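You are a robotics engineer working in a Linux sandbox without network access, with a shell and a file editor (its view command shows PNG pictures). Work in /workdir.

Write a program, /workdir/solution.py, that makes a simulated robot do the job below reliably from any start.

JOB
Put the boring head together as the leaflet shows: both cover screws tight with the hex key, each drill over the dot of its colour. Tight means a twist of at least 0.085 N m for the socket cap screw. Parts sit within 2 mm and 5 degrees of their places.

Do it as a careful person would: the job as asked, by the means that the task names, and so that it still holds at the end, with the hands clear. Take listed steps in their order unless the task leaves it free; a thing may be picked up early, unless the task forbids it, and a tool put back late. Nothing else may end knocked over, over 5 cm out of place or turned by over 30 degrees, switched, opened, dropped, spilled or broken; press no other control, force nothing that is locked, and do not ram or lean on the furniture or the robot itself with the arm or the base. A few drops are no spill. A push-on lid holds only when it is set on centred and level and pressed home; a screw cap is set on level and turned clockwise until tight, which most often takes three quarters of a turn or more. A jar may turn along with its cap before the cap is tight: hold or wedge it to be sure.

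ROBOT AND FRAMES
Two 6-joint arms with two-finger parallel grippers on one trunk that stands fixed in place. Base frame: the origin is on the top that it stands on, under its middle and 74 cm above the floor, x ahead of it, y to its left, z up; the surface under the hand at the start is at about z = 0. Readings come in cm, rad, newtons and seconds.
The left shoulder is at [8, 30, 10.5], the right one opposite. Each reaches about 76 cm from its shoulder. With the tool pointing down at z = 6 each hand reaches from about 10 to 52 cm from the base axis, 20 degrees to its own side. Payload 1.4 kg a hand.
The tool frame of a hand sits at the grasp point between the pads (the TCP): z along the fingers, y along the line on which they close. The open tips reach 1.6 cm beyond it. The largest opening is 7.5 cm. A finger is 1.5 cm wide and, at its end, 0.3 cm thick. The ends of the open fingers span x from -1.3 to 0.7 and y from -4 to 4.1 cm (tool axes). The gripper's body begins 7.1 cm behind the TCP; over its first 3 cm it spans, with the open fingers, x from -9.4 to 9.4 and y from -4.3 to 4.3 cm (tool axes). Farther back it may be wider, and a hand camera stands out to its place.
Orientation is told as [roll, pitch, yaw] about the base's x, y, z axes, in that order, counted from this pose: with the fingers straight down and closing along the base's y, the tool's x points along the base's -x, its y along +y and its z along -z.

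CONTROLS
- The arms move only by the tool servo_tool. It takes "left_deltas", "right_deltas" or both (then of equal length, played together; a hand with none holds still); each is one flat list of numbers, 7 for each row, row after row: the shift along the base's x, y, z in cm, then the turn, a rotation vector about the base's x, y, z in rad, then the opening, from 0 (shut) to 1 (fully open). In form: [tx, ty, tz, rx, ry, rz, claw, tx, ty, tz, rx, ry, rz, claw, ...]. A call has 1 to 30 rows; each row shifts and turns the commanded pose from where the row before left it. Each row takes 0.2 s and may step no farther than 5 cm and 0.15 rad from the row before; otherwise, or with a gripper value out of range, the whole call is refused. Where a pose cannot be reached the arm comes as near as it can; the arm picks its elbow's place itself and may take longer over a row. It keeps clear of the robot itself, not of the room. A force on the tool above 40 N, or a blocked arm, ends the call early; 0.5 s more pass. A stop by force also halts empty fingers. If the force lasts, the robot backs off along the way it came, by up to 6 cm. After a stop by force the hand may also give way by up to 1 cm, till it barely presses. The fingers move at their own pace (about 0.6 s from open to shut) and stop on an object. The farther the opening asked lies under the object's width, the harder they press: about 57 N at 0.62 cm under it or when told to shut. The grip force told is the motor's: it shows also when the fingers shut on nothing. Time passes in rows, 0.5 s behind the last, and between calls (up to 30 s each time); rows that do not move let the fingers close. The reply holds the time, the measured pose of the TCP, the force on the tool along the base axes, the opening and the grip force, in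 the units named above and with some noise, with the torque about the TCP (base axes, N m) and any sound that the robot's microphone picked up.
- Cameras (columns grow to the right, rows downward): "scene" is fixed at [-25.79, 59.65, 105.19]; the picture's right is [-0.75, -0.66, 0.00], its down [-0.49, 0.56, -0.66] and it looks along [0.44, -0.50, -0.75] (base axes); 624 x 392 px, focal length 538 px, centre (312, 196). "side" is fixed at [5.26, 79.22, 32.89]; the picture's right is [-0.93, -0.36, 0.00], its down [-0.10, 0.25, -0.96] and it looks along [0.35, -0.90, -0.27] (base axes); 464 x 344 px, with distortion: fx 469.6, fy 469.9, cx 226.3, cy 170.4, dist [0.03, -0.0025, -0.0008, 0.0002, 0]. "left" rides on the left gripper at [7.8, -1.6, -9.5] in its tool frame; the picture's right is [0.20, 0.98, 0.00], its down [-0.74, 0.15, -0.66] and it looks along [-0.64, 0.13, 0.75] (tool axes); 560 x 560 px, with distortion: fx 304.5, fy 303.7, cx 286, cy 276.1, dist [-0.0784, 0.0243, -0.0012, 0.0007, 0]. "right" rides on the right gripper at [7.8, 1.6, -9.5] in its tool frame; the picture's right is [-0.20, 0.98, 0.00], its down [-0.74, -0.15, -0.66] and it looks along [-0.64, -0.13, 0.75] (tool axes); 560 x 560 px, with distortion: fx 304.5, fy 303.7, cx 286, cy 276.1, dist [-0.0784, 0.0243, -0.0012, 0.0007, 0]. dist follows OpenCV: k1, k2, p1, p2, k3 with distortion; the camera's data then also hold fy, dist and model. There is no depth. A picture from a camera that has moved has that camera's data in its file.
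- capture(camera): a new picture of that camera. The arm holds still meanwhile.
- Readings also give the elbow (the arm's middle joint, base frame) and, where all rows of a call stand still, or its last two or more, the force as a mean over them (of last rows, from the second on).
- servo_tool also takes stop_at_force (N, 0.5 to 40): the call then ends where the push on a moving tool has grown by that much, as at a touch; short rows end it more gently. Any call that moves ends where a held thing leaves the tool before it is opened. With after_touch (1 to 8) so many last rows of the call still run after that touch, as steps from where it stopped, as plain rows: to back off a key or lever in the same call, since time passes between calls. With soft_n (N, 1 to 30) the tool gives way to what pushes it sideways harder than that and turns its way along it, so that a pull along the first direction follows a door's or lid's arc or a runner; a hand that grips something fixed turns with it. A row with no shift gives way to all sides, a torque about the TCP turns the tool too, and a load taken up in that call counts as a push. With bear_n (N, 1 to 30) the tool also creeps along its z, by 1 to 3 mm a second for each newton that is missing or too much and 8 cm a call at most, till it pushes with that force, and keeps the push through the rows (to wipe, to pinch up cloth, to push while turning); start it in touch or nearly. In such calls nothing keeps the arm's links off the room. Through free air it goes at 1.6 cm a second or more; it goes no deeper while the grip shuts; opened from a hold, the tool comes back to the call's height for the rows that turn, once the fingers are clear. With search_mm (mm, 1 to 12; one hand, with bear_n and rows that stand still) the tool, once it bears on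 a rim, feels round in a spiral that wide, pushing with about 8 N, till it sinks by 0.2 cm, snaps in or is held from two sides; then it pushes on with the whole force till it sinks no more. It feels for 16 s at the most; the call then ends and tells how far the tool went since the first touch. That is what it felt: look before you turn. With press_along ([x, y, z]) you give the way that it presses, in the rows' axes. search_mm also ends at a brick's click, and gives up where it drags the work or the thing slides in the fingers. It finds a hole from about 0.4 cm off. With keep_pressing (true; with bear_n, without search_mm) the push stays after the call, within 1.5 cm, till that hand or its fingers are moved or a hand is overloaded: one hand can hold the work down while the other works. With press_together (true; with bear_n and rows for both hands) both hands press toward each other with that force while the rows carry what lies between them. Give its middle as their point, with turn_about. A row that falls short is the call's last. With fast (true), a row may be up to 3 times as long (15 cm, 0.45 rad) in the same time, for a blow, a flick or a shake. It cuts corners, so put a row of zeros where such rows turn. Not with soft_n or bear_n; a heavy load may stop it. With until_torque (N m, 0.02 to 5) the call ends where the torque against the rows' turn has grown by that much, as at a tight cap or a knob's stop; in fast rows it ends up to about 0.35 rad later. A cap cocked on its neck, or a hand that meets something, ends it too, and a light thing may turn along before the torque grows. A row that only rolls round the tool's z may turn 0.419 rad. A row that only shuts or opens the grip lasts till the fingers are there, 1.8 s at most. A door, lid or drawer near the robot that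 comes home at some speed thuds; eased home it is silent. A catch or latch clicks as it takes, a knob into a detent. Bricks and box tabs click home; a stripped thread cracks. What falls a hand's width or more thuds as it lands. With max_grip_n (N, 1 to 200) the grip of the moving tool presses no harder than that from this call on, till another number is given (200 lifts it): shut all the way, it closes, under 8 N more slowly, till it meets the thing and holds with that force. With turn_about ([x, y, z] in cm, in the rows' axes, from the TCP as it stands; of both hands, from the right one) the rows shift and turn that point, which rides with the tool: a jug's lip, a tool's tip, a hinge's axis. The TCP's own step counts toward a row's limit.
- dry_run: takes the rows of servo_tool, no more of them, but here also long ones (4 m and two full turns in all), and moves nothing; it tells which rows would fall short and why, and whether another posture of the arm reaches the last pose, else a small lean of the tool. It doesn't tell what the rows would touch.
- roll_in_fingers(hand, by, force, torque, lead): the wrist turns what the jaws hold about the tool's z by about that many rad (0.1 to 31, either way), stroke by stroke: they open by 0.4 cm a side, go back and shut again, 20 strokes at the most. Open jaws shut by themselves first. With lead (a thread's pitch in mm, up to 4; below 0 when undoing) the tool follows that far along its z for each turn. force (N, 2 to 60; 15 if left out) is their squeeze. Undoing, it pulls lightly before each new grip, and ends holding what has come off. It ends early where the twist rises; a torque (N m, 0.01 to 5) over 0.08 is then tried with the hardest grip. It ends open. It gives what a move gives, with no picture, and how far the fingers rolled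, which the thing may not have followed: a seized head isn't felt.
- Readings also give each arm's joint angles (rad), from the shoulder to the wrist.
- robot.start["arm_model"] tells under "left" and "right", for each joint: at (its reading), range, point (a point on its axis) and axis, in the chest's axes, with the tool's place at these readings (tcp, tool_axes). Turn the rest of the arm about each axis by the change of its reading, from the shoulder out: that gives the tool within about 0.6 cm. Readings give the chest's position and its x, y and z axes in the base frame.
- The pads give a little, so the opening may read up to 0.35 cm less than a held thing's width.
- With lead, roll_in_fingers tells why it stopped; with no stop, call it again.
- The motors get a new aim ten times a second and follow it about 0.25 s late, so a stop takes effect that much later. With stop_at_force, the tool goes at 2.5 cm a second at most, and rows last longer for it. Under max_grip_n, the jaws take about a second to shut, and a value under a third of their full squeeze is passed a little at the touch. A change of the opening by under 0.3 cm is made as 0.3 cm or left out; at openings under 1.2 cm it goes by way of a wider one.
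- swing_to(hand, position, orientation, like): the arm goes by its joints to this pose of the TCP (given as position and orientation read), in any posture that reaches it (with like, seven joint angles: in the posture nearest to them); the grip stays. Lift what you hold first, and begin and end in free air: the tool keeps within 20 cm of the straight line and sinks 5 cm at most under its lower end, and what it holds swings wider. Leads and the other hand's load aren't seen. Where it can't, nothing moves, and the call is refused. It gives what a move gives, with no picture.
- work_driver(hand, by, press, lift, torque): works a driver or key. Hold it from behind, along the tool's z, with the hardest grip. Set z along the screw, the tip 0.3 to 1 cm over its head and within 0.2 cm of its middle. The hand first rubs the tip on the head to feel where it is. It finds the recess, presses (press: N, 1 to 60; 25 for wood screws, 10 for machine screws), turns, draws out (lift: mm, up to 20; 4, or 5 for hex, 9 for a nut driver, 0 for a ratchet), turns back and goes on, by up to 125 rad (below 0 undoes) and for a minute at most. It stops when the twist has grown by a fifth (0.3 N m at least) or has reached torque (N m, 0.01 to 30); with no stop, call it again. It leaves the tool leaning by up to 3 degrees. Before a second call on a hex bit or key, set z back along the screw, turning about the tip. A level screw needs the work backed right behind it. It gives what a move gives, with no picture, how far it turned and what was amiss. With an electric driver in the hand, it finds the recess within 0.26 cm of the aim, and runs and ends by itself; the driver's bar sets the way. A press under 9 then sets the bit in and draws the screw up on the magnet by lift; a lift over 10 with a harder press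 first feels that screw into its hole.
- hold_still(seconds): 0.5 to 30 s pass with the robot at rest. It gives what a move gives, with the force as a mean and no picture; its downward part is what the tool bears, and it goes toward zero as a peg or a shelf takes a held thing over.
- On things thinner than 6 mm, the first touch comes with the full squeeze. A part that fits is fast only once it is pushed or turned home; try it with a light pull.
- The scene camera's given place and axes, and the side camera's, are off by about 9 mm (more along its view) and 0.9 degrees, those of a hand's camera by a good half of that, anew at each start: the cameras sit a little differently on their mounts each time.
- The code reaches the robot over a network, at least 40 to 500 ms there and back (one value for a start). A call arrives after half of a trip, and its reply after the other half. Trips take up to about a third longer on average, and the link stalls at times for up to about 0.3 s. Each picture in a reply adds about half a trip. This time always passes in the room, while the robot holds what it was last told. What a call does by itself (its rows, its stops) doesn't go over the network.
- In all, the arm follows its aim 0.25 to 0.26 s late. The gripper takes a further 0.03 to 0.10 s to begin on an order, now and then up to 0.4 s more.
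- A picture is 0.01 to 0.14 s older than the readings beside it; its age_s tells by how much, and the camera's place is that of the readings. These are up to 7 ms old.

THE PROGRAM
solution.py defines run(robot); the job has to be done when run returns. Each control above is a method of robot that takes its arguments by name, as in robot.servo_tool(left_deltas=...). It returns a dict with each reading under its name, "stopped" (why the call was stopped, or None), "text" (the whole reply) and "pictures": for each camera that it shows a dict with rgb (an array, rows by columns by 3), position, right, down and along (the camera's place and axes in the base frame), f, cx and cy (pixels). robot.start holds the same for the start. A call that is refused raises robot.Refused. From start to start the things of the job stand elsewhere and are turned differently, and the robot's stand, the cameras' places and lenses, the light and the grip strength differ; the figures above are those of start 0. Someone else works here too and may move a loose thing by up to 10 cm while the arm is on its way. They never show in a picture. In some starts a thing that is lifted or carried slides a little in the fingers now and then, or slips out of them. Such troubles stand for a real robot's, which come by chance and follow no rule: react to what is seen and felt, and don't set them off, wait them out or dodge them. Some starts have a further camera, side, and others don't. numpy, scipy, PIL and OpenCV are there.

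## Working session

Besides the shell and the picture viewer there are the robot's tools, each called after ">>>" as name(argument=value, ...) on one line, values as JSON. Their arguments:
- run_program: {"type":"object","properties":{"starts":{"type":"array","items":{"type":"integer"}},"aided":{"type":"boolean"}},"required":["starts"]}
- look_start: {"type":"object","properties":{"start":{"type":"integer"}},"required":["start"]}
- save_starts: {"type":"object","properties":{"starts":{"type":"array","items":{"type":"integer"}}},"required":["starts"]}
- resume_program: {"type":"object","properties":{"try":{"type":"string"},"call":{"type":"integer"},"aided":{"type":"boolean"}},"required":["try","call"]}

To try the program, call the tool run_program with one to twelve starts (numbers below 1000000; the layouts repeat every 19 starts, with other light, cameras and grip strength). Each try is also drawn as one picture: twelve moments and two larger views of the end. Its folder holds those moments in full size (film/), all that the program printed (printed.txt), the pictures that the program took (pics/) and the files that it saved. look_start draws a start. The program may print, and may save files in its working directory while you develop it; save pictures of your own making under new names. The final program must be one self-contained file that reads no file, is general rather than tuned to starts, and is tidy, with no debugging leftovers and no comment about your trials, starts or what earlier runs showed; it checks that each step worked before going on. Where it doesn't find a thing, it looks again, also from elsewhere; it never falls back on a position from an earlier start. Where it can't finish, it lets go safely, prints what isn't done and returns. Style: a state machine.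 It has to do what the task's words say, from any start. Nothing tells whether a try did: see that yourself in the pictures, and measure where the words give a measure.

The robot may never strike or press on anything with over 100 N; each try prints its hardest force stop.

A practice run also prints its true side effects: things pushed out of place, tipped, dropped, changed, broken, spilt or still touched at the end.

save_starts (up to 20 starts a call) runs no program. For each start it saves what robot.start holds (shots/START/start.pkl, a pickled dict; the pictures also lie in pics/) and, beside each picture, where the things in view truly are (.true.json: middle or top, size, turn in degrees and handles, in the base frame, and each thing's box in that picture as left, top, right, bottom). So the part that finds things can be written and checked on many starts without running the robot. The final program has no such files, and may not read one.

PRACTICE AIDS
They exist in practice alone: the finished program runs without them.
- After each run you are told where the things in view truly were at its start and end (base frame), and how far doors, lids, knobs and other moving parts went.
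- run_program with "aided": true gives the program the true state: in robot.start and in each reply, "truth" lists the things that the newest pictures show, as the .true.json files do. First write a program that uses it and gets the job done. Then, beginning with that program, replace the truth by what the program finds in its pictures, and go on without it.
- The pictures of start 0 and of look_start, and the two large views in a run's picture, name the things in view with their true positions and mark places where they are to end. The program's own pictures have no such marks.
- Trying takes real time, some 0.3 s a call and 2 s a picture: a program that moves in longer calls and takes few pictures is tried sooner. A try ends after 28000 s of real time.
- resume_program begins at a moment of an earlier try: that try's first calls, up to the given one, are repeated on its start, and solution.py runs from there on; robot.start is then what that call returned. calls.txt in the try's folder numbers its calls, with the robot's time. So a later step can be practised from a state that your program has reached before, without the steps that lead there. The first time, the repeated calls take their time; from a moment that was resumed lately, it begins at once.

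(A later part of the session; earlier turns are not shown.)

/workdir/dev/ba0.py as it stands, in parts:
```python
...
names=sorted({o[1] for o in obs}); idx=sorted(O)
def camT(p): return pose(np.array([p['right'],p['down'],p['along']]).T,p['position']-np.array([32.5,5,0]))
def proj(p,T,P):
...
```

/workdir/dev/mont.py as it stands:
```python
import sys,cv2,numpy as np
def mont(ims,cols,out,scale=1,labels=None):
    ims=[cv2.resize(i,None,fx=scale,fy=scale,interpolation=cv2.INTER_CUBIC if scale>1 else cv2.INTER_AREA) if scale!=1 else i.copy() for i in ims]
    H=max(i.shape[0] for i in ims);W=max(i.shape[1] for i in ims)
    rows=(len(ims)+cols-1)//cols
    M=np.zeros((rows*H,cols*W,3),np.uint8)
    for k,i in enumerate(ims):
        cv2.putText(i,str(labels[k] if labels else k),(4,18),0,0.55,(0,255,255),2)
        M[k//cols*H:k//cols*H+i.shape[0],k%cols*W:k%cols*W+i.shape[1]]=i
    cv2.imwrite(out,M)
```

```bash
mkdir -p /workdir/src && cd /workdir/src && cat > a_geometry.py <<'EOF'
import math
from dataclasses import dataclass, field

import cv2
import numpy as np
from scipy.optimize import least_squares
from scipy.spatial.transform import Rotation

# ---------------------------------------------------------------------------
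# Poses: 4 x 4 matrices, in cm and rad
# ---------------------------------------------------------------------------

UP = np.array([0.0, 0.0, 1.0])


def rx(a):
    c, s = math.cos(a), math.sin(a)
    return np.array([[1, 0, 0], [0, c, -s], [0, s, c]])


def ry(a):
    c, s = math.cos(a), math.sin(a)
    return np.array([[c, 0, s], [0, 1, 0], [-s, 0, c]])


def rz(a):
    c, s = math.cos(a), math.sin(a)
    return np.array([[c, -s, 0], [s, c, 0], [0, 0, 1]])


def rot(vector):
    return cv2.Rodrigues(np.array(vector, float))[0]


def rotvec(R):
    return Rotation.from_matrix(R).as_rotvec()


def pose(R=None, p=(0, 0, 0)):
    T = np.eye(4)
    if R is not None:
        T[:3, :3] = R
    T[:3, 3] = p
    return T


def shift(x=0.0, y=0.0, z=0.0):
    return pose(None, (x, y, z))


def inv(T):
    return pose(T[:3, :3].T, -T[:3, :3].T @ T[:3, 3])


def apply(T, points):
    return np.asarray(points, float) @ T[:3, :3].T + T[:3, 3]


def unit(v):
    return v / (np.linalg.norm(v, axis=-1, keepdims=True) + 1e-12)


def norm(v):
    return float(np.linalg.norm(v))


def angle(a, b):
    return math.acos(max(-1.0, min(1.0, float(unit(a) @ unit(b)))))


def turn_onto(a, b):
    """The smallest rotation that takes the direction a to the direction b."""
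    axis = np.cross(a, b)
    if norm(axis) < 1e-9:
        axis = np.cross(a, (1.0, 0.3, 0.1))
    return rot(unit(axis) * angle(a, b))


def twisted(T, twist, pivot):
    """T shifted by twist[:3] and turned by twist[3:] about the point pivot."""
    R = rot(twist[3:])
    return pose(R, pivot - R @ pivot + twist[:3]) @ T


def difference(A, B):
    """Shift and rotation vector that take the pose B to the pose A."""
    return np.r_[A[:3, 3] - B[:3, 3], rotvec(A[:3, :3] @ B[:3, :3].T)]
EOF
cat > c_vision.py <<'EOF'


# ---------------------------------------------------------------------------
# Vision: shapes of boxes and rods, fitted to the edges and colours of pictures
# ---------------------------------------------------------------------------

MAT, WOOD, GREEN, BRASS, RED, BLACK, STEEL, WHITE, HOLE, YELLOW, UNKNOWN = range(11)

# Mean and spread of log(red / blue), log greenness and log brightness, with the mat's tint taken out.
COLOURS = {
    MAT: ((-0.52, 0.00, 0.0), (0.11, 0.05, 0.45)),
    WOOD: ((0.46, 0.00, 0.4), (0.17, 0.06, 0.60)),
    GREEN: ((0.03, 0.28, 0.0), (0.16, 0.09, 0.70)),
    BRASS: ((1.10, 0.30, -0.1), (0.42, 0.17, 0.70)),
    RED: ((1.10, -0.65, -0.4), (0.45, 0.25, 0.60)),
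    BLACK: ((-0.03, 0.00, -1.2), (0.20, 0.08, 0.42)),
    STEEL: ((-0.03, 0.00, -0.1), (0.20, 0.06, 0.75)),
    WHITE: ((0.02, 0.00, 0.4), (0.14, 0.06, 0.50)),
    HOLE: ((0.10, 0.00, -1.0), (0.40, 0.12, 0.80)),
    YELLOW: ((1.60, 0.65, 0.2), (0.50, 0.22, 0.50)),
}
BORDER = 30


class Picture:
    """A camera's picture without its distortion, with a likelihood map for each material."""

    def __init__(self, data):
        rows, cols = data["rgb"].shape[:2]
        self.f = float(data["f"])
        self.centre = np.array([data["cx"], data["cy"]], float) + BORDER
        given = np.array([[data["f"], 0, data["cx"]], [0, data.get("fy", data["f"]), data["cy"]], [0, 0, 1]], float)
        plain = np.array([[self.f, 0, self.centre[0]], [0, self.f, self.centre[1]], [0, 0, 1]])
        size = (cols + 2 * BORDER, rows + 2 * BORDER)
        mx, my = cv2.initUndistortRectifyMap(given, np.array(data.get("dist", np.zeros(5)), float), None, plain, size, cv2.CV_32FC1)
        mx, my = mx - PIXEL_SHIFT, my - PIXEL_SHIFT
        self.rgb = cv2.remap(data["rgb"].astype(np.float32), mx, my, cv2.INTER_CUBIC, borderMode=cv2.BORDER_REPLICATE).clip(0, 255)
        self.valid = (mx > 2) & (my > 2) & (mx < cols - 3) & (my < rows - 3)
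        self.told_pose = pose(np.array([data["right"], data["down"], data["along"]]).T, data["position"])
        self.told_pose[:3, :3] = rot(rotvec(self.told_pose[:3, :3]))
        self.pose = self.told_pose
        self.tint = np.zeros(3)
        self.likelihood = None

    def classify(self, usual_tint=None):
        """Takes the tint from the mat where enough of it shows, and rates every pixel for each material."""
        r, g, b = cv2.split(np.log(cv2.GaussianBlur(self.rgb, (0, 0), 0.7) + 12))
        colour = np.dstack([r - b, g - (r + b) / 2, (r + g + b) / 3])
        coarse = colour[::4, ::4][self.valid[::4, ::4]]
        mat = coarse[(coarse[:, 0] < -0.3) & (coarse[:, 2] > 4.0) & (abs(coarse[:, 1]) < 0.15)]
        if len(mat) > 300 or (usual_tint is None and len(mat) > 20):
            self.tint = np.median(mat, 0) - COLOURS[MAT][0]
        else:
            self.tint = np.array([0, 0, 4.8]) if usual_tint is None else usual_tint
        self.colour = (colour - self.tint).astype(np.float32)
        self.likelihood = np.full(colour.shape[:2] + (UNKNOWN + 1,), 0.5, np.float32)
        for material, (mean, spread) in COLOURS.items():
            off = (((self.colour - np.float32(mean)) / np.float32(spread)) ** 2).sum(2)
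            self.likelihood[:, :, material] = (1 + off / 8) ** -3
        return self

    def project(self, points, camera=None):
        local = apply(inv(self.pose if camera is None else camera), points)
        return local[..., :2] / np.maximum(local[..., 2:], 1e-3) * self.f + self.centre

    def rays(self, pixels):
        flat = (np.asarray(pixels, float) - self.centre) / self.f
        return unit(np.concatenate([flat, np.ones(flat.shape[:-1] + (1,))], -1)) @ self.pose[:3, :3].T

    def on_plane(self, pixels, height):
        rays = self.rays(pixels)
        return self.pose[:3, 3] + rays * ((height - self.pose[2, 3]) / np.minimum(rays[..., 2], -1e-3))[..., None]

    def index(self, pixels):
        rows, cols = self.valid.shape
        return np.rint(pixels[..., 1].clip(0, rows - 1)).astype(int), np.rint(pixels[..., 0].clip(0, cols - 1)).astype(int)

    def shows(self, pixels):
        return self.valid[self.index(pixels)]

    def rate(self, pixels, materials):
        return self.likelihood[self.index(pixels) + (materials,)]


PIXEL_SHIFT = 0.5


def box(x, y, z, material):
    ranges = np.array([x, y, z], float)
    return False, shift(*ranges.mean(1)), np.diff(ranges)[:, 0] / 2, material


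def rod(radius, z0, z1, material, at=(0, 0)):
    return True, shift(at[0], at[1], (z0 + z1) / 2), np.array([radius, radius, (z1 - z0) / 2]), material


def disc(radius, centre, material, R=None, layer=1):
    """A round mark or the mouth of a hole, lying on a face."""
    return True, pose(R, centre), np.array([radius, radius, 0.002 * layer]), material


class Shape:
    """Boxes and rods in one frame: casts rays at them and lists points along their edges."""

    def __init__(self, solids):
        self.solids = solids
        self.round = np.array([s[0] for s in solids])
        self.frames = np.array([s[1] for s in solids])
        self.sizes = np.array([s[2] for s in solids])
        self.materials = np.array([s[3] for s in solids] + [UNKNOWN])
        self._edges = None

    def placed(self, T):
        return [(kind, T @ frame, size, material) for kind, frame, size, material in self.solids]

    def cast(self, origin, rays):
        """For each ray: the distance to the first solid, that solid (-1 for none) and its face."""
        R = self.frames[:, :3, :3]
        o = np.einsum("mi,mij->mj", origin - self.frames[:, :3, 3], R)[:, :, None].astype(np.float32)
        d = (R.transpose(0, 2, 1) @ rays.T).astype(np.float32)
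        d[abs(d) < 1e-7] = 1e-7
        half = self.sizes[:, :, None].astype(np.float32) / abs(d)
        enter, leave = -o / d - half, -o / d + half
        k = self.round
        a = d[k, 0] ** 2 + d[k, 1] ** 2
        middle = -(o[k, 0] * d[k, 0] + o[k, 1] * d[k, 1]) / a
        chord = (self.sizes[k, :1] ** 2 - (o[k, 0] + middle * d[k, 0]) ** 2 - (o[k, 1] + middle * d[k, 1]) ** 2) / a
        chord = np.sign(chord) * np.sqrt(abs(chord))
        enter[k, 0] = enter[k, 1] = middle - chord
        leave[k, 0] = leave[k, 1] = middle + chord
        first = enter.max(1)
        first[(first > leave.min(1)) | (first < 0)] = 1e4
        solid, each = first.argmin(0), np.arange(len(rays))
        distance = first[solid, each]
        return distance, np.where(distance < 1e4, solid, -1), enter[solid, :, each].argmax(1)

    def fixed_edges(self):
        if self._edges is None:
            rows = []
            for k, (is_round, _, size, _) in enumerate(self.solids):
                if is_round:
                    a = np.linspace(0, 2 * math.pi, int(np.clip(size[0] * 45, 16, 60)), endpoint=False)
                    for end in (1, -1)[: 1 + (size[2] > 0.02)]:
                        rows.append(np.c_[np.cos(a), np.sin(a), a * 0 + end, -np.sin(a), np.cos(a), a * 0, a * 0 + k])
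                    continue
                for axis in range(3):
                    count = int(min(size[axis] * 2 / 0.3, 90))
                    for u, v in ((1, 1), (1, -1), (-1, 1), (-1, -1)) * (count > 0):
                        row = np.zeros((count, 7))
                        row[:, axis] = (np.arange(count) + 0.5) * 2 / count - 1
                        row[:, (axis + 1) % 3], row[:, (axis + 2) % 3], row[:, 3 + axis], row[:, 6] = u, v, 1, k
                        rows.append(row)
            self._edges = np.vstack(rows)
        return self._edges

    def edges(self, eye):
        """Points on the edges and on the rods' outlines as seen from eye, with their tangents."""
        rows = [self.fixed_edges()]
        for k in np.flatnonzero(self.round & (self.sizes[:, 2] > 0.1)):
            x, y, _ = apply(inv(self.frames[k]), eye)
            if math.hypot(x, y) > self.sizes[k, 0]:
                count = max(2, int(self.sizes[k, 2] * 2 / 0.09))
                z = (np.arange(count) + 0.5) * 2 / count - 1
                for side in (-1, 1):
                    a = math.atan2(y, x) + side * math.acos(self.sizes[k, 0] / math.hypot(x, y))
                    rows.append(np.c_[z * 0 + math.cos(a), z * 0 + math.sin(a), z, z * 0, z * 0, z * 0 + 1, z * 0 + k])
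        self.last_rows = rows = np.vstack(rows)
        k = rows[:, 6].astype(int)
        R = self.frames[k, :3, :3]
        points = np.einsum("nij,nj->ni", R, rows[:, :3] * self.sizes[k]) + self.frames[k, :3, 3]
        return points, np.einsum("nij,nj->ni", R, rows[:, 3:6])


class EdgeMatches:
    """The edge points of a shape that a picture should show, each with the picture's edges near it."""

    def __init__(self, picture, shape, T, others, reach):
        self.picture = picture
        eye = picture.pose[:3, 3]
        points, tangents = shape.edges(apply(inv(T), eye))
        world = apply(T, points)
        pixels = picture.project(world)
        along = picture.project(world + 0.01 * tangents @ T[:3, :3].T) - pixels
        keep = np.flatnonzero(picture.shows(pixels) & (np.linalg.norm(along, axis=1) > 0.02))
        scene = Shape(shape.placed(T) + list(others))
        depth = np.linalg.norm(world - eye, axis=1)
        keep = keep[scene.cast(eye, unit(world[keep] - eye))[0] > depth[keep] - 0.04]
        across = unit(along[keep]) @ np.array([[0.0, 1.0], [-1.0, 0.0]])
        probes = pixels[keep] + np.array([-2.2, -0.4, 0.4, 2.2])[:, None, None] * across
        distance, solid, face = (a.reshape(4, -1) for a in scene.cast(eye, picture.rays(probes.reshape(-1, 2))))
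        material = scene.materials[solid]
        look = material * 3 + face
        step = abs(distance[1] - distance[2]) > 0.05 * depth[keep]
        clear = ((look[1] != look[2]) | step) & (look[0] == look[1]) & (look[2] == look[3])
        clear &= picture.shows(probes[0]) & picture.shows(probes[3])
        keep = keep[clear]
        self.rows = shape.last_rows[keep]
        self.points, self.pixels, self.across = points[keep], pixels[keep], across[clear]
        self.sides = material[1:3, clear]
        if len(keep):
            self.search(reach)

    def search(self, reach):
        """Finds the steps in colour across each edge and rates them by the materials on their two sides."""
        picture = self.picture
        s = np.arange(-reach - 1.5, reach + 1.6, 0.5)
        line = self.pixels[:, None] + s[None, :, None] * self.across[:, None]
        along = self.across[:, None, ::-1] * [1, -1]
        profile = sum(cv2.remap(picture.rgb, (line + k * along).astype(np.float32), None, cv2.INTER_LINEAR) for k in (-1, 0, 1)) / 3
        profile = cv2.GaussianBlur(profile, (5, 1), 0.9)
        slope = np.linalg.norm(profile[:, 2:] - profile[:, :-2], axis=2)
        before, peak, after = slope[:, :-2], slope[:, 1:-1], slope[:, 2:]
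        self.offsets = s[2:-2] + 0.25 * (after - before) / np.maximum(2 * peak - before - after, 1e-3)
        line, side = line[:, 2:-2], 2.0 * self.across[:, None]
        fits = picture.rate(line - side, self.sides[0][:, None]) * picture.rate(line + side, self.sides[1][:, None])
        strength = peak ** 2 / (peak ** 2 + 12.0 ** 2)
        self.weights = ((peak > before) & (peak >= after) & picture.shows(line)) * strength * fits / (fits + 0.02)
        self.offsets[self.weights == 0] = 0

    def pull(self, T, sigma):
        """How far, in pixels, each point has to go to meet its edge, and how sure that is."""
        gone = ((self.picture.project(apply(T, self.points)) - self.pixels) * self.across).sum(1)
        gaps = self.offsets - gone[:, None]
        weights = self.weights * np.exp(-0.5 * (gaps / sigma) ** 2)
        total = weights.sum(1)
        return (weights * gaps).sum(1) / (total + 1e-9), total / (total + 0.15)

    def jacobian(self, T, pivot):
        camera = self.picture.pose
        world = apply(T, self.points)
        local = apply(inv(camera), world)
        g = np.c_[self.across, -(self.across * local[:, :2]).sum(1) / local[:, 2]] * (self.picture.f / local[:, 2:])
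        g = g @ camera[:3, :3].T
        return np.c_[g, np.cross(world - pivot, g)]


@dataclass
class Fit:
    pose: np.ndarray
    covariance: np.ndarray      # of a twist about the fit's pivot
    support: float              # share of the expected edge points that were found
    count: int                  # number of expected edge points
    strain: float               # distance from the first guess, in its standard deviations
    matches: list


def fit_edges(shape, guess, freedom, pivot, pictures, others=(), sigmas=(4.0, 2.0, 1.0)):
    """Moves a shape until its edges lie on those of the pictures.

    The columns of freedom are the twists about pivot that it may make, each one standard deviation long.
    """
    x, T = np.zeros(freedom.shape[1]), guess
    information, matches = np.eye(len(x)), []
    for sigma in sigmas:
        matches = [EdgeMatches(p, shape, T, others, math.ceil(2.5 * sigma + 1)) for p in pictures]
        matches = [m for m in matches if len(m.points)]
        for _ in range(6):
            information, gradient = np.eye(len(x)), -x
            for m in matches:
                gaps, sure = m.pull(T, sigma)
                J = m.jacobian(T, pivot + (freedom @ x)[:3]) @ freedom
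                sure = sure / (sigma ** 2 * (0.5 + sure.sum() / 150))
                information = information + J.T @ (J * sure[:, None])
                gradient = gradient + J.T @ (gaps * sure)
            x = x + np.linalg.solve(information, gradient)
            T = twisted(guess, freedom @ x, pivot)
    sure = np.concatenate([m.pull(T, 0.7)[1] for m in matches] + [np.zeros(0)])
    support = float(sure.sum() / max(len(sure), 1))
    return Fit(T, freedom @ np.linalg.inv(information) @ freedom.T, support, len(sure), norm(x), matches)


def fit_colours(shape, guess, freedom, pivot, picture, others=(), rounds=7):
    """Rough search for the pose at which the faces of a shape lie on their colours in a picture."""
    rows, cols = picture.valid.shape
    grid = np.mgrid[-60:cols + 60:9, -60:rows + 60:9].reshape(2, -1).T
    rays, eye = picture.rays(grid), picture.pose[:3, 3]
    scene = Shape(shape.placed(guess) + list(others))
    distance, solid, _ = scene.cast(eye, rays)
    keep = (solid >= 0) & (solid < len(shape.solids)) & (distance < 70)
    points, materials = (eye + rays * distance[:, None])[keep], scene.materials[solid[keep]]
    if len(points) < 50:
        return guess
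    share = np.bincount(materials)[materials]
    random = np.random.default_rng(0)
    keep = random.random(len(points)) < 450 / share
    points, materials = points[keep], materials[keep]
    rating = np.log(picture.likelihood + 0.03) - math.log(0.15)
    rating = cv2.GaussianBlur(rating * picture.valid[:, :, None], (0, 0), 2.5)
    mean, spread = np.zeros(freedom.shape[1]), np.eye(freedom.shape[1])
    for _ in range(rounds):
        trials = random.multivariate_normal(mean, spread, 200)
        scores = [rating[picture.index(picture.project(points, twisted(picture.pose, -freedom @ x, pivot))) + (materials,)].sum() - 2 * x @ x
                  for x in trials]
        best = trials[np.argsort(scores)[-25:]]
        mean, spread = best.mean(0), 0.75 * (best - mean).T @ (best - mean) / len(best) + 0.15 * spread
    moved = twisted(picture.pose, -freedom @ mean, pivot)
    return picture.pose @ inv(moved) @ guess
EOF
cd /workdir/dev; cat > core.py <<'EOF'
import glob,pickle,sys,os,time
for _f in sorted(glob.glob('/workdir/src/[a-y]_*.py')):
    exec(compile(open(_f).read(),_f,'exec'),globals())
np.set_printoptions(precision=2,suppress=True,linewidth=170)
from mont import mont
def overlay(pic,fits,scale=1,crop=None):
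    im=cv2.resize(pic.rgb[:,:,::-1].astype(np.uint8),None,fx=scale,fy=scale,interpolation=cv2.INTER_CUBIC)
    for fit in fits:
        for m in fit.matches:
            if m.picture is not pic: continue
            px=pic.project(apply(fit.pose,m.points)); s=m.pull(fit.pose,0.7)[1]
            for p,w in zip(px,s):
                c=tuple(np.rint((p+0.5)*scale-0.5).astype(int)); cv2.circle(im,c,0 if scale<2 else 1,(0,255,0) if w>0.4 else (0,0,255),-1)
    if crop is not None: x0,y0,x1,y1=[int(max(0,c)*scale) for c in crop]; im=im[y0:y1,x0:x1]
    return im
EOF
cat > dims.py <<'EOF'
from core import *
D0=dict(bx=16,by0=-41.5,by1=38.5,bz=0.9, gx=3.8,gy0=-16.2,gy1=13.2,gz=1.4, hx=2.8,hy=12.5,hz=4.1, px=1.85,py=9.85,pz=3.2, kx=1.6,ky0=-15.7,kz=4.0,pin=-14.1,pinr=0.42,
 sy=11.1,sr=0.3,br=0.42,bR=0.68,dz=2.9,dr=0.55,ly=9.6,lh=0.75,
 cx=10.8,cy=0,cyaw=0.0175,cw=2.7,cl=12.5,cz0=1.8,cz1=2.6,cr=0.78,csr=0.33,
 rx0=-6.6,rx1=3.5,ry0=17.0,ry1=32.6,rz=2.2,rr=0.45, dx0=-4,dx1=3.5,dy0=-33.3,dy1=-21.5,dh=2.5,
 kbx=10.5,kby=-27,kbw=1.3,kbz=3.5, pbx=-9.8,pby=-6.7,pbw=1.25,pbz=2.4,pbr=0.43, sbx=-9.9,sby=3,sbw=1.2,sbl=3.6,sbz=2.3,sbh=2.2,sbr=0.32)
def kit(D):
    d=type('D',(),D)
    pm=lambda a:(-a,a)
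    S=[box((-90,90),(-90,90),(-1,0),WOOD),box(pm(d.bx),(d.by0,d.by1),(d.bz-0.01,d.bz),MAT),box(pm(d.bx),(d.by0,d.by1),(0,d.bz-0.01),WOOD),
    box(pm(d.gx),(d.gy0,d.gy1),(d.bz,d.gz),GREEN),box(pm(d.kx),(d.ky0,-d.hy),(d.gz,d.kz),GREEN),disc(d.pinr,(0,d.pin,d.kz),HOLE),
    box(pm(d.hx),pm(d.hy),(d.gz,d.pz),STEEL),box((-d.hx,-d.px),pm(d.hy),(d.pz,d.hz),STEEL),box((d.px,d.hx),pm(d.hy),(d.pz,d.hz),STEEL),
    box(pm(d.px),(d.py,d.hy),(d.pz,d.hz),STEEL),box(pm(d.px),(-d.hy,-d.py),(d.pz,d.hz),STEEL),
    box((-d.hx-0.002,-d.hx),pm(d.ly),(d.dz-d.lh,d.dz+d.lh),WHITE)]
    for k in range(6):
        y=8-3.2*k
        S+=[disc(d.bR,(0,y,d.pz),BRASS),disc(d.br,(0,y,d.pz),HOLE,layer=2),disc(d.dr,(-d.hx,y,d.dz),(RED,BLACK)[k%2],ry(-math.pi/2),2)]
    S+=[disc(d.sr,(0,s*d.sy,d.hz),HOLE) for s in (-1,1)]
    C=[box(pm(d.cw),pm(d.cl),(d.cz0,d.cz1),STEEL)]+[disc(d.cr,(0,8-3.2*k,d.cz1),HOLE) for k in range(6)]+[disc(d.csr,(0,s*d.sy,d.cz1),HOLE) for s in (-1,1)]
    S+=Shape(C).placed(pose(rz(d.cyaw),(d.cx,d.cy,0)))
    S+=[box((d.rx0,d.rx1),(d.ry0,d.ry1),(d.bz,d.rz),WOOD)]+[disc(d.rr,(x,y,d.rz),HOLE) for x in (-4.6,2.0) for y in (18.6,24.8,31)]
    S+=[box((d.dx0,d.dx1),(d.dy0,d.dy1),(d.bz,d.dh),WOOD)]
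    S+=[box((d.kbx-d.kbw,d.kbx+d.kbw),(d.kby-d.kbw,d.kby+d.kbw),(d.bz,d.kbz),WOOD)]
    S+=[box((d.pbx-d.pbw,d.pbx+d.pbw),(d.pby-d.pbw,d.pby+d.pbw),(d.bz,d.pbz),WOOD),disc(d.pbr,(d.pbx,d.pby,d.pbz),HOLE)]
    S+=[box((d.sbx-d.sbw,d.sbx+d.sbw),(d.sby-d.sbl,d.sby+d.sbl),(d.bz,d.sbz),WOOD)]+[disc(d.sbr,(d.sbx,d.sby+s*d.sbh,d.sbz),HOLE) for s in (-1,1)]
    return Shape(S)
def darkmask(p):
    m=(p.colour[:,:,2]<-0.55)&(abs(p.colour[:,:,0])<0.3)
    m=cv2.morphologyEx(m.astype(np.uint8),cv2.MORPH_OPEN,np.ones((3,3)))
    p.valid[440:]=False
    hull=np.array([[60,420],[240,243],[252,250],[225,440]]),np.array([[385,440],[400,283],[420,275],[560,440]])
    return
def load(runs):
    P=[]
    for run,o in runs:
        for e in pickle.load(open(f'../runs/{run}/log.pkl','rb')):
            if e['kind']=='pic' and e['cam']==e['h']:
                p=Picture(e['pic']).classify(); p.e=e; p.run=run; p.base=shift(*o); p.pose=inv(p.base)@p.told_pose
                m=np.ones(p.valid.shape,np.uint8)
                for poly in ({'left':[[[20,390],[205,210],[226,215],[190,400],[190,560],[0,560]],[[360,560],[365,300],[378,240],[400,245],[520,400],[560,560]]],
                             'right':[[[90,400],[200,248],[222,252],[235,400],[235,560],[0,560]],[[420,560],[410,400],[362,220],[385,218],[560,370],[560,560]]]}[e['h']]):
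                    cv2.fillPoly(m,[np.array(poly)+30],0)
                m[450:]=0; p.valid&=m>0
                P.append(p)
    return P
def locate(p,K,wide=True):
    eye=p.pose[:3,3]
    if wide:
        T=fit_colours(K,np.eye(4),np.diag([1,1,1,.06,.06,.06]),eye,p); p.pose=inv(T)@p.pose
    f=fit_edges(K,np.eye(4),np.diag([1,1,1,.05,.05,.05]),p.pose[:3,3],[p],sigmas=(6,3,2,1) if wide else (2,1))
    p.pose=inv(f.pose)@p.pose; f.pose=np.eye(4); p.fit=f
    return f
def bundle(P,D,model,fixed=(),T=lambda p:np.eye(4)):
    keys=[k for k in D if k not in fixed]; K=model(D); Ks=[model({**D,k:D[k]+1e-3}) for k in keys]
    H=np.eye(len(keys))*1.0; g=np.zeros(len(keys)); res=[]
    for p in P:
        m=EdgeMatches(p,K,np.eye(4),[],5); gaps,w=m.pull(np.eye(4),1.2); Jp=m.jacobian(np.eye(4),p.pose[:3,3]); k=m.rows[:,6].astype(int)
        Jd=np.array([((np.einsum('nij,nj->ni',S.frames[k,:3,:3],m.rows[:,:3]*S.sizes[k])+S.frames[k,:3,3]-m.points)*Jp[:,:3]).sum(1)/1e-3 for S in Ks]).T
        A=np.linalg.inv(Jp.T@(Jp*w[:,None])+np.eye(6)); B=Jp.T@(Jd*w[:,None])
        H+=Jd.T@(Jd*w[:,None])-B.T@A@B; g+=Jd.T@(gaps*w)-B.T@A@(Jp.T@(gaps*w)); res.append(np.sqrt((gaps**2*w).sum()/w.sum()))
    dx=np.linalg.solve(H,g)
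    return {**D,**{k:D[k]+np.clip(1.3*x,-.15,.15) for k,x in zip(keys,dx)}},np.mean(res)
if __name__=='__main__':
    P=load([('005_start3',(32.5,5,0)),('005_start18',(32.5,5,0))])
    P=[p for i,p in enumerate(P) if i%21 not in (5,6,19)]
    D=dict(D0); K=kit(D); t=time.time()
    for p in P: locate(p,K)
    print(time.time()-t,np.array([p.fit.support for p in P]))
    for it in range(14):
        D,r=bundle([p for p in P if p.fit.support>0.25],D,kit,fixed=('hz',)); K=kit(D)
        for p in P: locate(p,K,it==7)
        print(it,round(r,3),np.mean([p.fit.support for p in P]).round(3))
    print({k:round(float(v),3) for k,v in D.items()}); print(np.array([p.fit.support for p in P]))
    pickle.dump((D,[(p.run,p.e['h'],p.told_pose,p.base@p.pose,p.e['r'],p.fit.support,p.fit.covariance) for p in P]),open('dims.pkl','wb'))
    mont([overlay(p,[p.fit],crop=(0,0,620,450)) for p in P[0:18:2]],3,'../v/a.png')
EOF
time python3 dims.py
```

```text
8.201820611953735 [0.34 0.26 0.35 0.46 0.52 0.58 0.59 0.47 0.63 0.54 0.62 0.6  0.46 0.56 0.57 0.26 0.6  0.62 0.26 0.22 0.54 0.54 0.66 0.54 0.61 0.43 0.59 0.57 0.39 0.61 0.46 0.59 0.58
 0.27 0.66 0.67]
0 0.804 0.583
1 0.643 0.631
2 0.468 0.637
3 0.451 0.645
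4 0.451 0.654
5 0.441 0.655
6 0.447 0.659
7 0.435 0.6
8 0.476 0.603
9 0.469 0.609
10 0.466 0.622
11 0.447 0.629
12 0.428 0.629
13 0.429 0.63
{'bx': 15.955, 'by0': -41.501, 'by1': 38.358, 'bz': 0.935, 'gx': 3.758, 'gy0': -16.167, 'gy1': 13.115, 'gz': 1.407, 'hx': 2.892, 'hy': 12.592, 'hz': 4.1, 'px': 1.894, 'py': 9.896, 'pz': 3.147, 'kx': 1.572, 'ky0': -15.777, 'kz': 4.109, 'pin': -14.395, 'pinr': 0.411, 'sy': 11.198, 'sr': 0.284, 'br': 0.479, 'bR': 0.745, 'dz': 2.799, 'dr': 0.691, 'ly': 10.028, 'lh': 0.926, 'cx': 10.875, 'cy': -0.001, 'cyaw': 0.016, 'cw': 2.722, 'cl': 12.516, 'cz0': 1.793, 'cz1': 2.56, 'cr': 0.799, 'csr': 0.286, 'rx0': -6.383, 'rx1': 3.819, 'ry0': 16.796, 'ry1': 32.825, 'rz': 2.101, 'rr': 0.525, 'dx0': -4.314, 'dx1': 3.302, 'dy0': -33.118, 'dy1': -21.693, 'dh': 2.545, 'kbx': 10.492, 'kby': -27.019, 'kbw': 1.604, 'kbz': 3.887, 'pbx': -9.99, 'pby': -6.493, 'pbw': 1.291, 'pbz': 2.307, 'pbr': 0.455, 'sbx': -9.988, 'sby': 3.258, 'sbw': 1.293, 'sbl': 3.543, 'sbz': 2.11, 'sbh': 2.249, 'sbr': 0.33}
[0.39 0.79 0.35 0.52 0.53 0.79 0.8  0.8  0.81 0.56 0.78 0.81 0.27 0.76 0.74 0.26 0.75 0.75 0.23 0.21 0.8  0.59 0.6  0.78 0.8  0.57 0.79 0.78 0.33 0.82 0.58 0.8  0.74
 0.24 0.79 0.8 ]
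real	0m55.028s
user	1m7.662s
sys	0m1.297s
```

View /workdir/v/a.png

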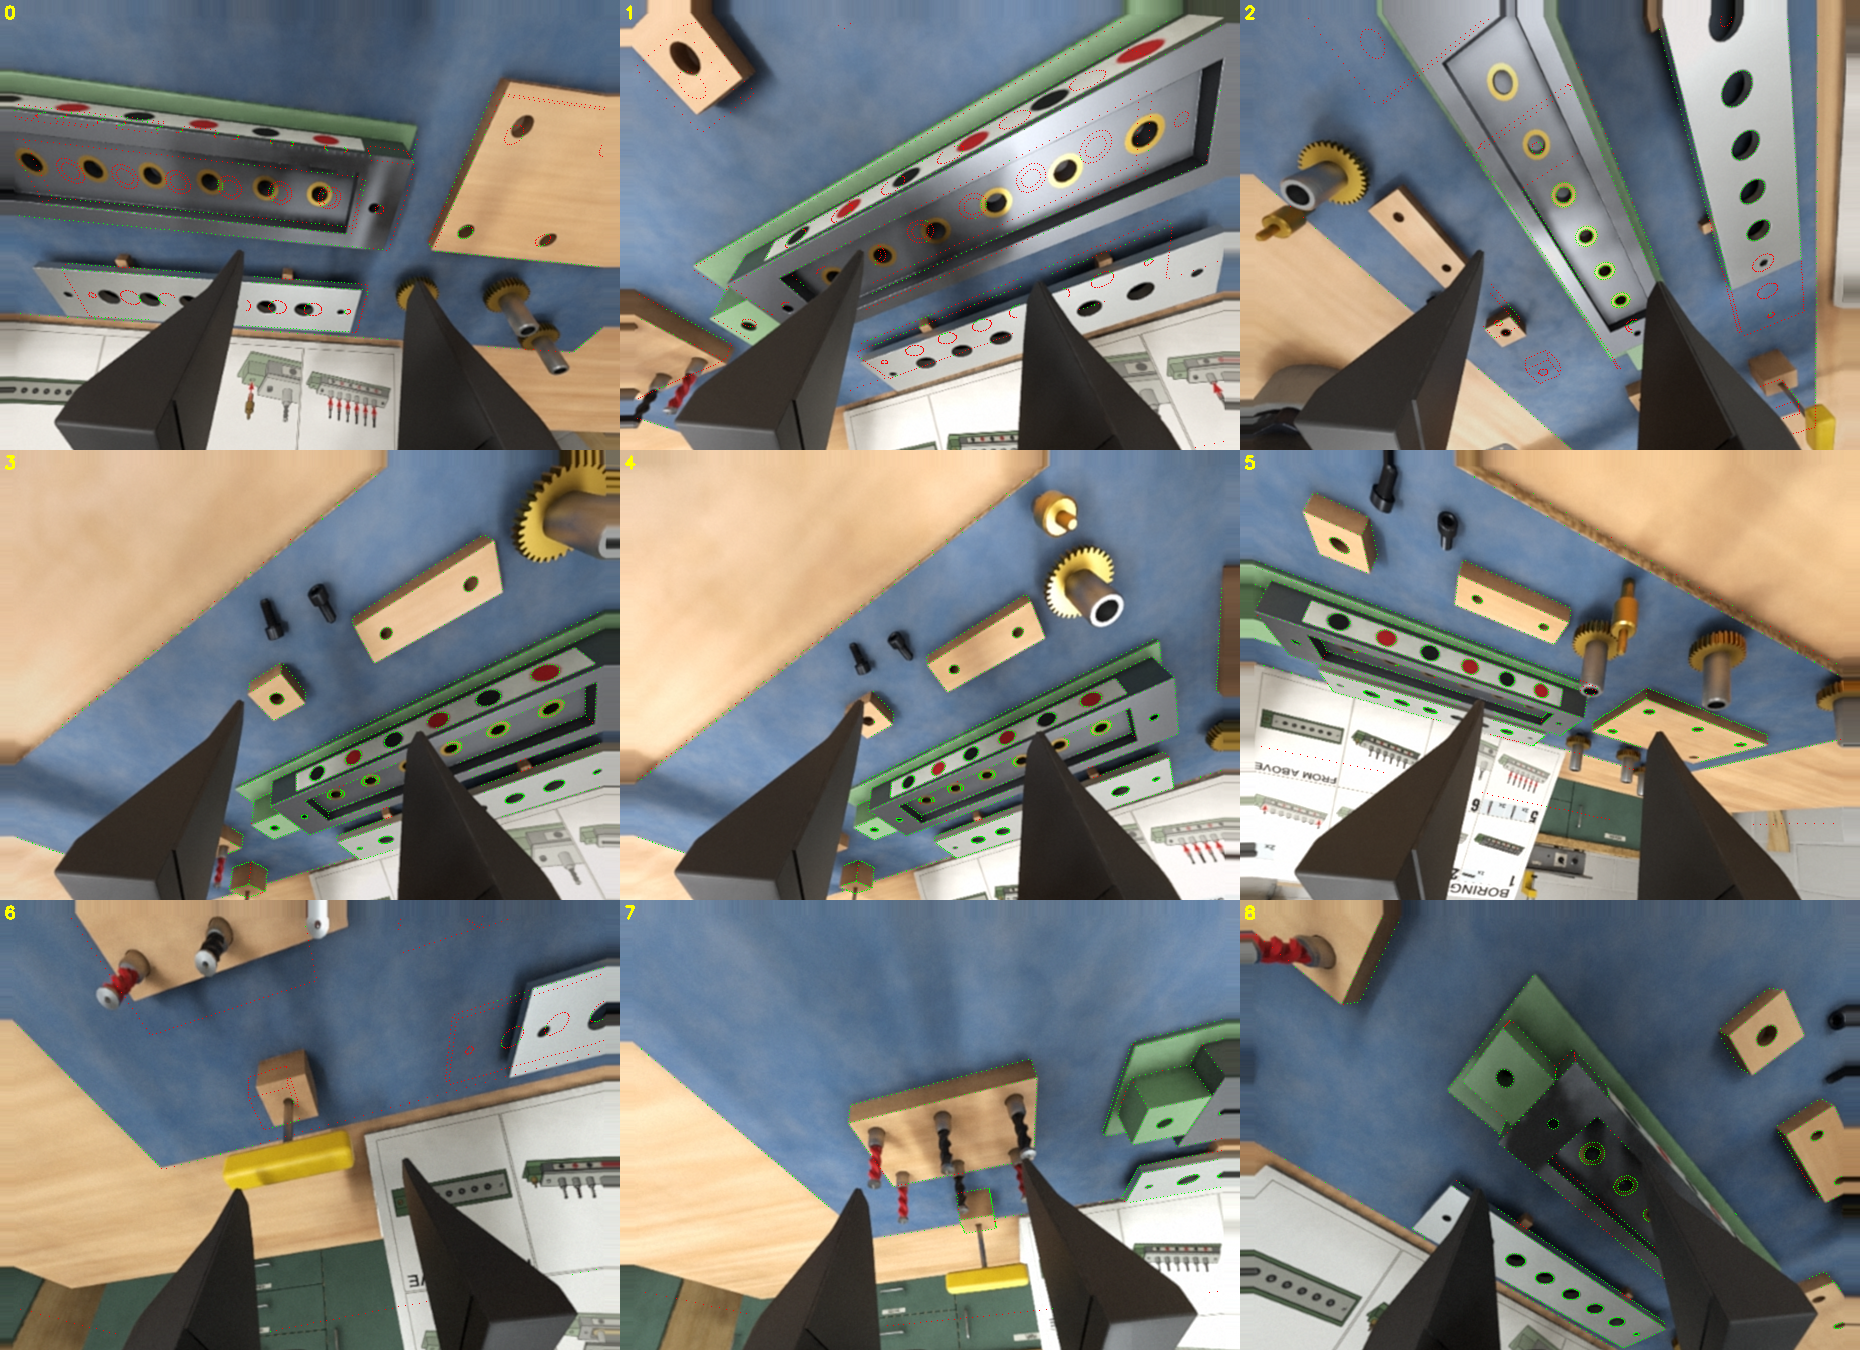

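```bash
cd /workdir/dev; python3 - <<'EOF'
s=open('../src/c_vision.py').read()
i=s.index('def fit_colours')
s=s[:i]+'''def fit_colours(shape, guess, freedom, pivot, picture, others=(), seed=0):
    """Rough search for the pose at which the faces of a shape lie on their colours in a picture."""
    rows, cols = picture.valid.shape
    grid = np.mgrid[-40:cols + 40:6, -40:rows + 40:6].reshape(2, -1).T
    rays, eye = picture.rays(grid), picture.pose[:3, 3]
    scene = Shape(shape.placed(guess) + list(others))
    distance, solid, _ = scene.cast(eye, rays)
    keep = (solid < len(shape.solids)) & (scene.materials[solid] != UNKNOWN)
    points, materials = (eye + rays * distance[:, None])[keep], scene.materials[solid[keep]]
    if len(points) < 50:
        return guess
    random = np.random.default_rng(seed)
    keep = random.random(len(points)) < np.where(materials <= WOOD, 600, 250) / np.bincount(materials)[materials]
    points, materials = (points[keep] - pivot).astype(np.float32), materials[keep]
    rating = np.minimum(np.log(picture.likelihood + 0.03) - math.log(0.2), 0)
    rating[~picture.valid] = -0.15
    rating = cv2.GaussianBlur(rating, (0, 0), 2.0)
    back = picture.pose[:3, :3].T
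    mean, spread = np.zeros(freedom.shape[1]), np.eye(freedom.shape[1])
    for _ in range(16):
        trials = random.multivariate_normal(mean, spread, 400)
        twists = trials @ freedom.T
        turns = (back @ Rotation.from_rotvec(twists[:, 3:]).as_matrix()).astype(np.float32)
        local = points @ turns.transpose(0, 2, 1) + ((twists[:, :3] + pivot - eye) @ back.T)[:, None].astype(np.float32)
        pixels = local[..., :2] / np.maximum(local[..., 2:], 1e-3) * np.float32(picture.f) + picture.centre.astype(np.float32)
        scores = rating[picture.index(pixels) + (materials,)].sum(1) - 1.5 * (trials ** 2).sum(1)
        best = trials[np.argsort(scores)[-50:]]
        spread = 0.85 * (best - mean).T @ (best - mean) / len(best) + 0.15 * spread
        mean = best.mean(0)
    return twisted(guess, freedom @ mean, pivot)
'''
open('../src/c_vision.py','w').write(s)
s=open('dims.py').read()
s=s.replace("S=[box((-90,90),(-90,90),(-1,0),WOOD),","S=[box((-24,19),(-52,50),(-1,0),WOOD),")
s=s.replace("    return Shape(S)\ndef darkmask","    S+=Shape([box((0,0.3),(d.fy0,d.fy1),(0,d.fh),WHITE)]).placed(pose(ry(d.fa),(d.fx,0,0.15)))\n    return Shape(S)\ndef darkmask")
s=s.replace("sbr=0.32)","sbr=0.32,fy0=-20,fy1=17,fh=26,fa=0.5,fx=17.5)")
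s=s.replace("D=dict(D0); K=kit(D)","D={**D0,**pickle.load(open('dims.pkl','rb'))[0]}; K=kit(D)")
s=s.replace("if i%21 not in (5,6,19)]","if i%21 not in (19,)]")
s=s.replace("range(14)","range(3)").replace(">0.25]",">0.6]").replace("it==7","False").replace("P[0:18:2]","[P[i] for i in (0,2,4,5,6,7,13,14,17)]")
open('dims.py','w').write(s)
EOF
time python3 dims.py
```

```text
20.94347834587097 [0.75 0.76 0.78 0.77 0.74 0.48 0.48 0.79 0.8  0.8  0.79 0.79 0.75 0.77 0.71 0.71 0.74 0.76 0.72 0.73 0.77 0.77 0.79 0.78 0.79 0.73 0.64 0.79 0.8  0.78 0.78 0.77 0.74
 0.79 0.73 0.75 0.7  0.79 0.77 0.78]
0 0.376 0.756
1 0.334 0.759
2 0.315 0.758
{'bx': 15.971, 'by0': -41.481, 'by1': 38.37, 'bz': 0.939, 'gx': 3.763, 'gy0': -16.17, 'gy1': 13.127, 'gz': 1.407, 'hx': 2.897, 'hy': 12.59, 'hz': 4.1, 'px': 1.905, 'py': 9.9, 'pz': 3.144, 'kx': 1.576, 'ky0': -15.779, 'kz': 4.107, 'pin': -14.396, 'pinr': 0.409, 'sy': 11.198, 'sr': 0.286, 'br': 0.483, 'bR': 0.745, 'dz': 2.8, 'dr': 0.69, 'ly': 10.027, 'lh': 0.927, 'cx': 10.82, 'cy': -0.0, 'cyaw': 0.018, 'cw': 2.718, 'cl': 12.506, 'cz0': 1.828, 'cz1': 2.586, 'cr': 0.809, 'csr': 0.292, 'rx0': -6.395, 'rx1': 3.813, 'ry0': 16.802, 'ry1': 32.833, 'rz': 2.107, 'rr': 0.529, 'dx0': -4.299, 'dx1': 3.315, 'dy0': -33.116, 'dy1': -21.692, 'dh': 2.535, 'kbx': 10.52, 'kby': -27.014, 'kbw': 1.592, 'kbz': 3.897, 'pbx': -9.997, 'pby': -6.497, 'pbw': 1.292, 'pbz': 2.311, 'pbr': 0.453, 'sbx': -9.997, 'sby': 3.256, 'sbw': 1.294, 'sbl': 3.541, 'sbz': 2.114, 'sbh': 2.248, 'sbr': 0.33, 'fy0': -19.971, 'fy1': 17.086, 'fh': 25.911, 'fa': 0.457, 'fx': 17.808}
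[0.78 0.78 0.79 0.79 0.77 0.48 0.47 0.8  0.8  0.8  0.8  0.79 0.76 0.78 0.73 0.72 0.74 0.78 0.74 0.73 0.79 0.79 0.8  0.8  0.8  0.78 0.69 0.79 0.8  0.78 0.79 0.77 0.74
 0.8  0.75 0.76 0.7  0.8  0.78 0.78]
real	0m34.693s
user	0m37.317s
sys	0m1.196s
```

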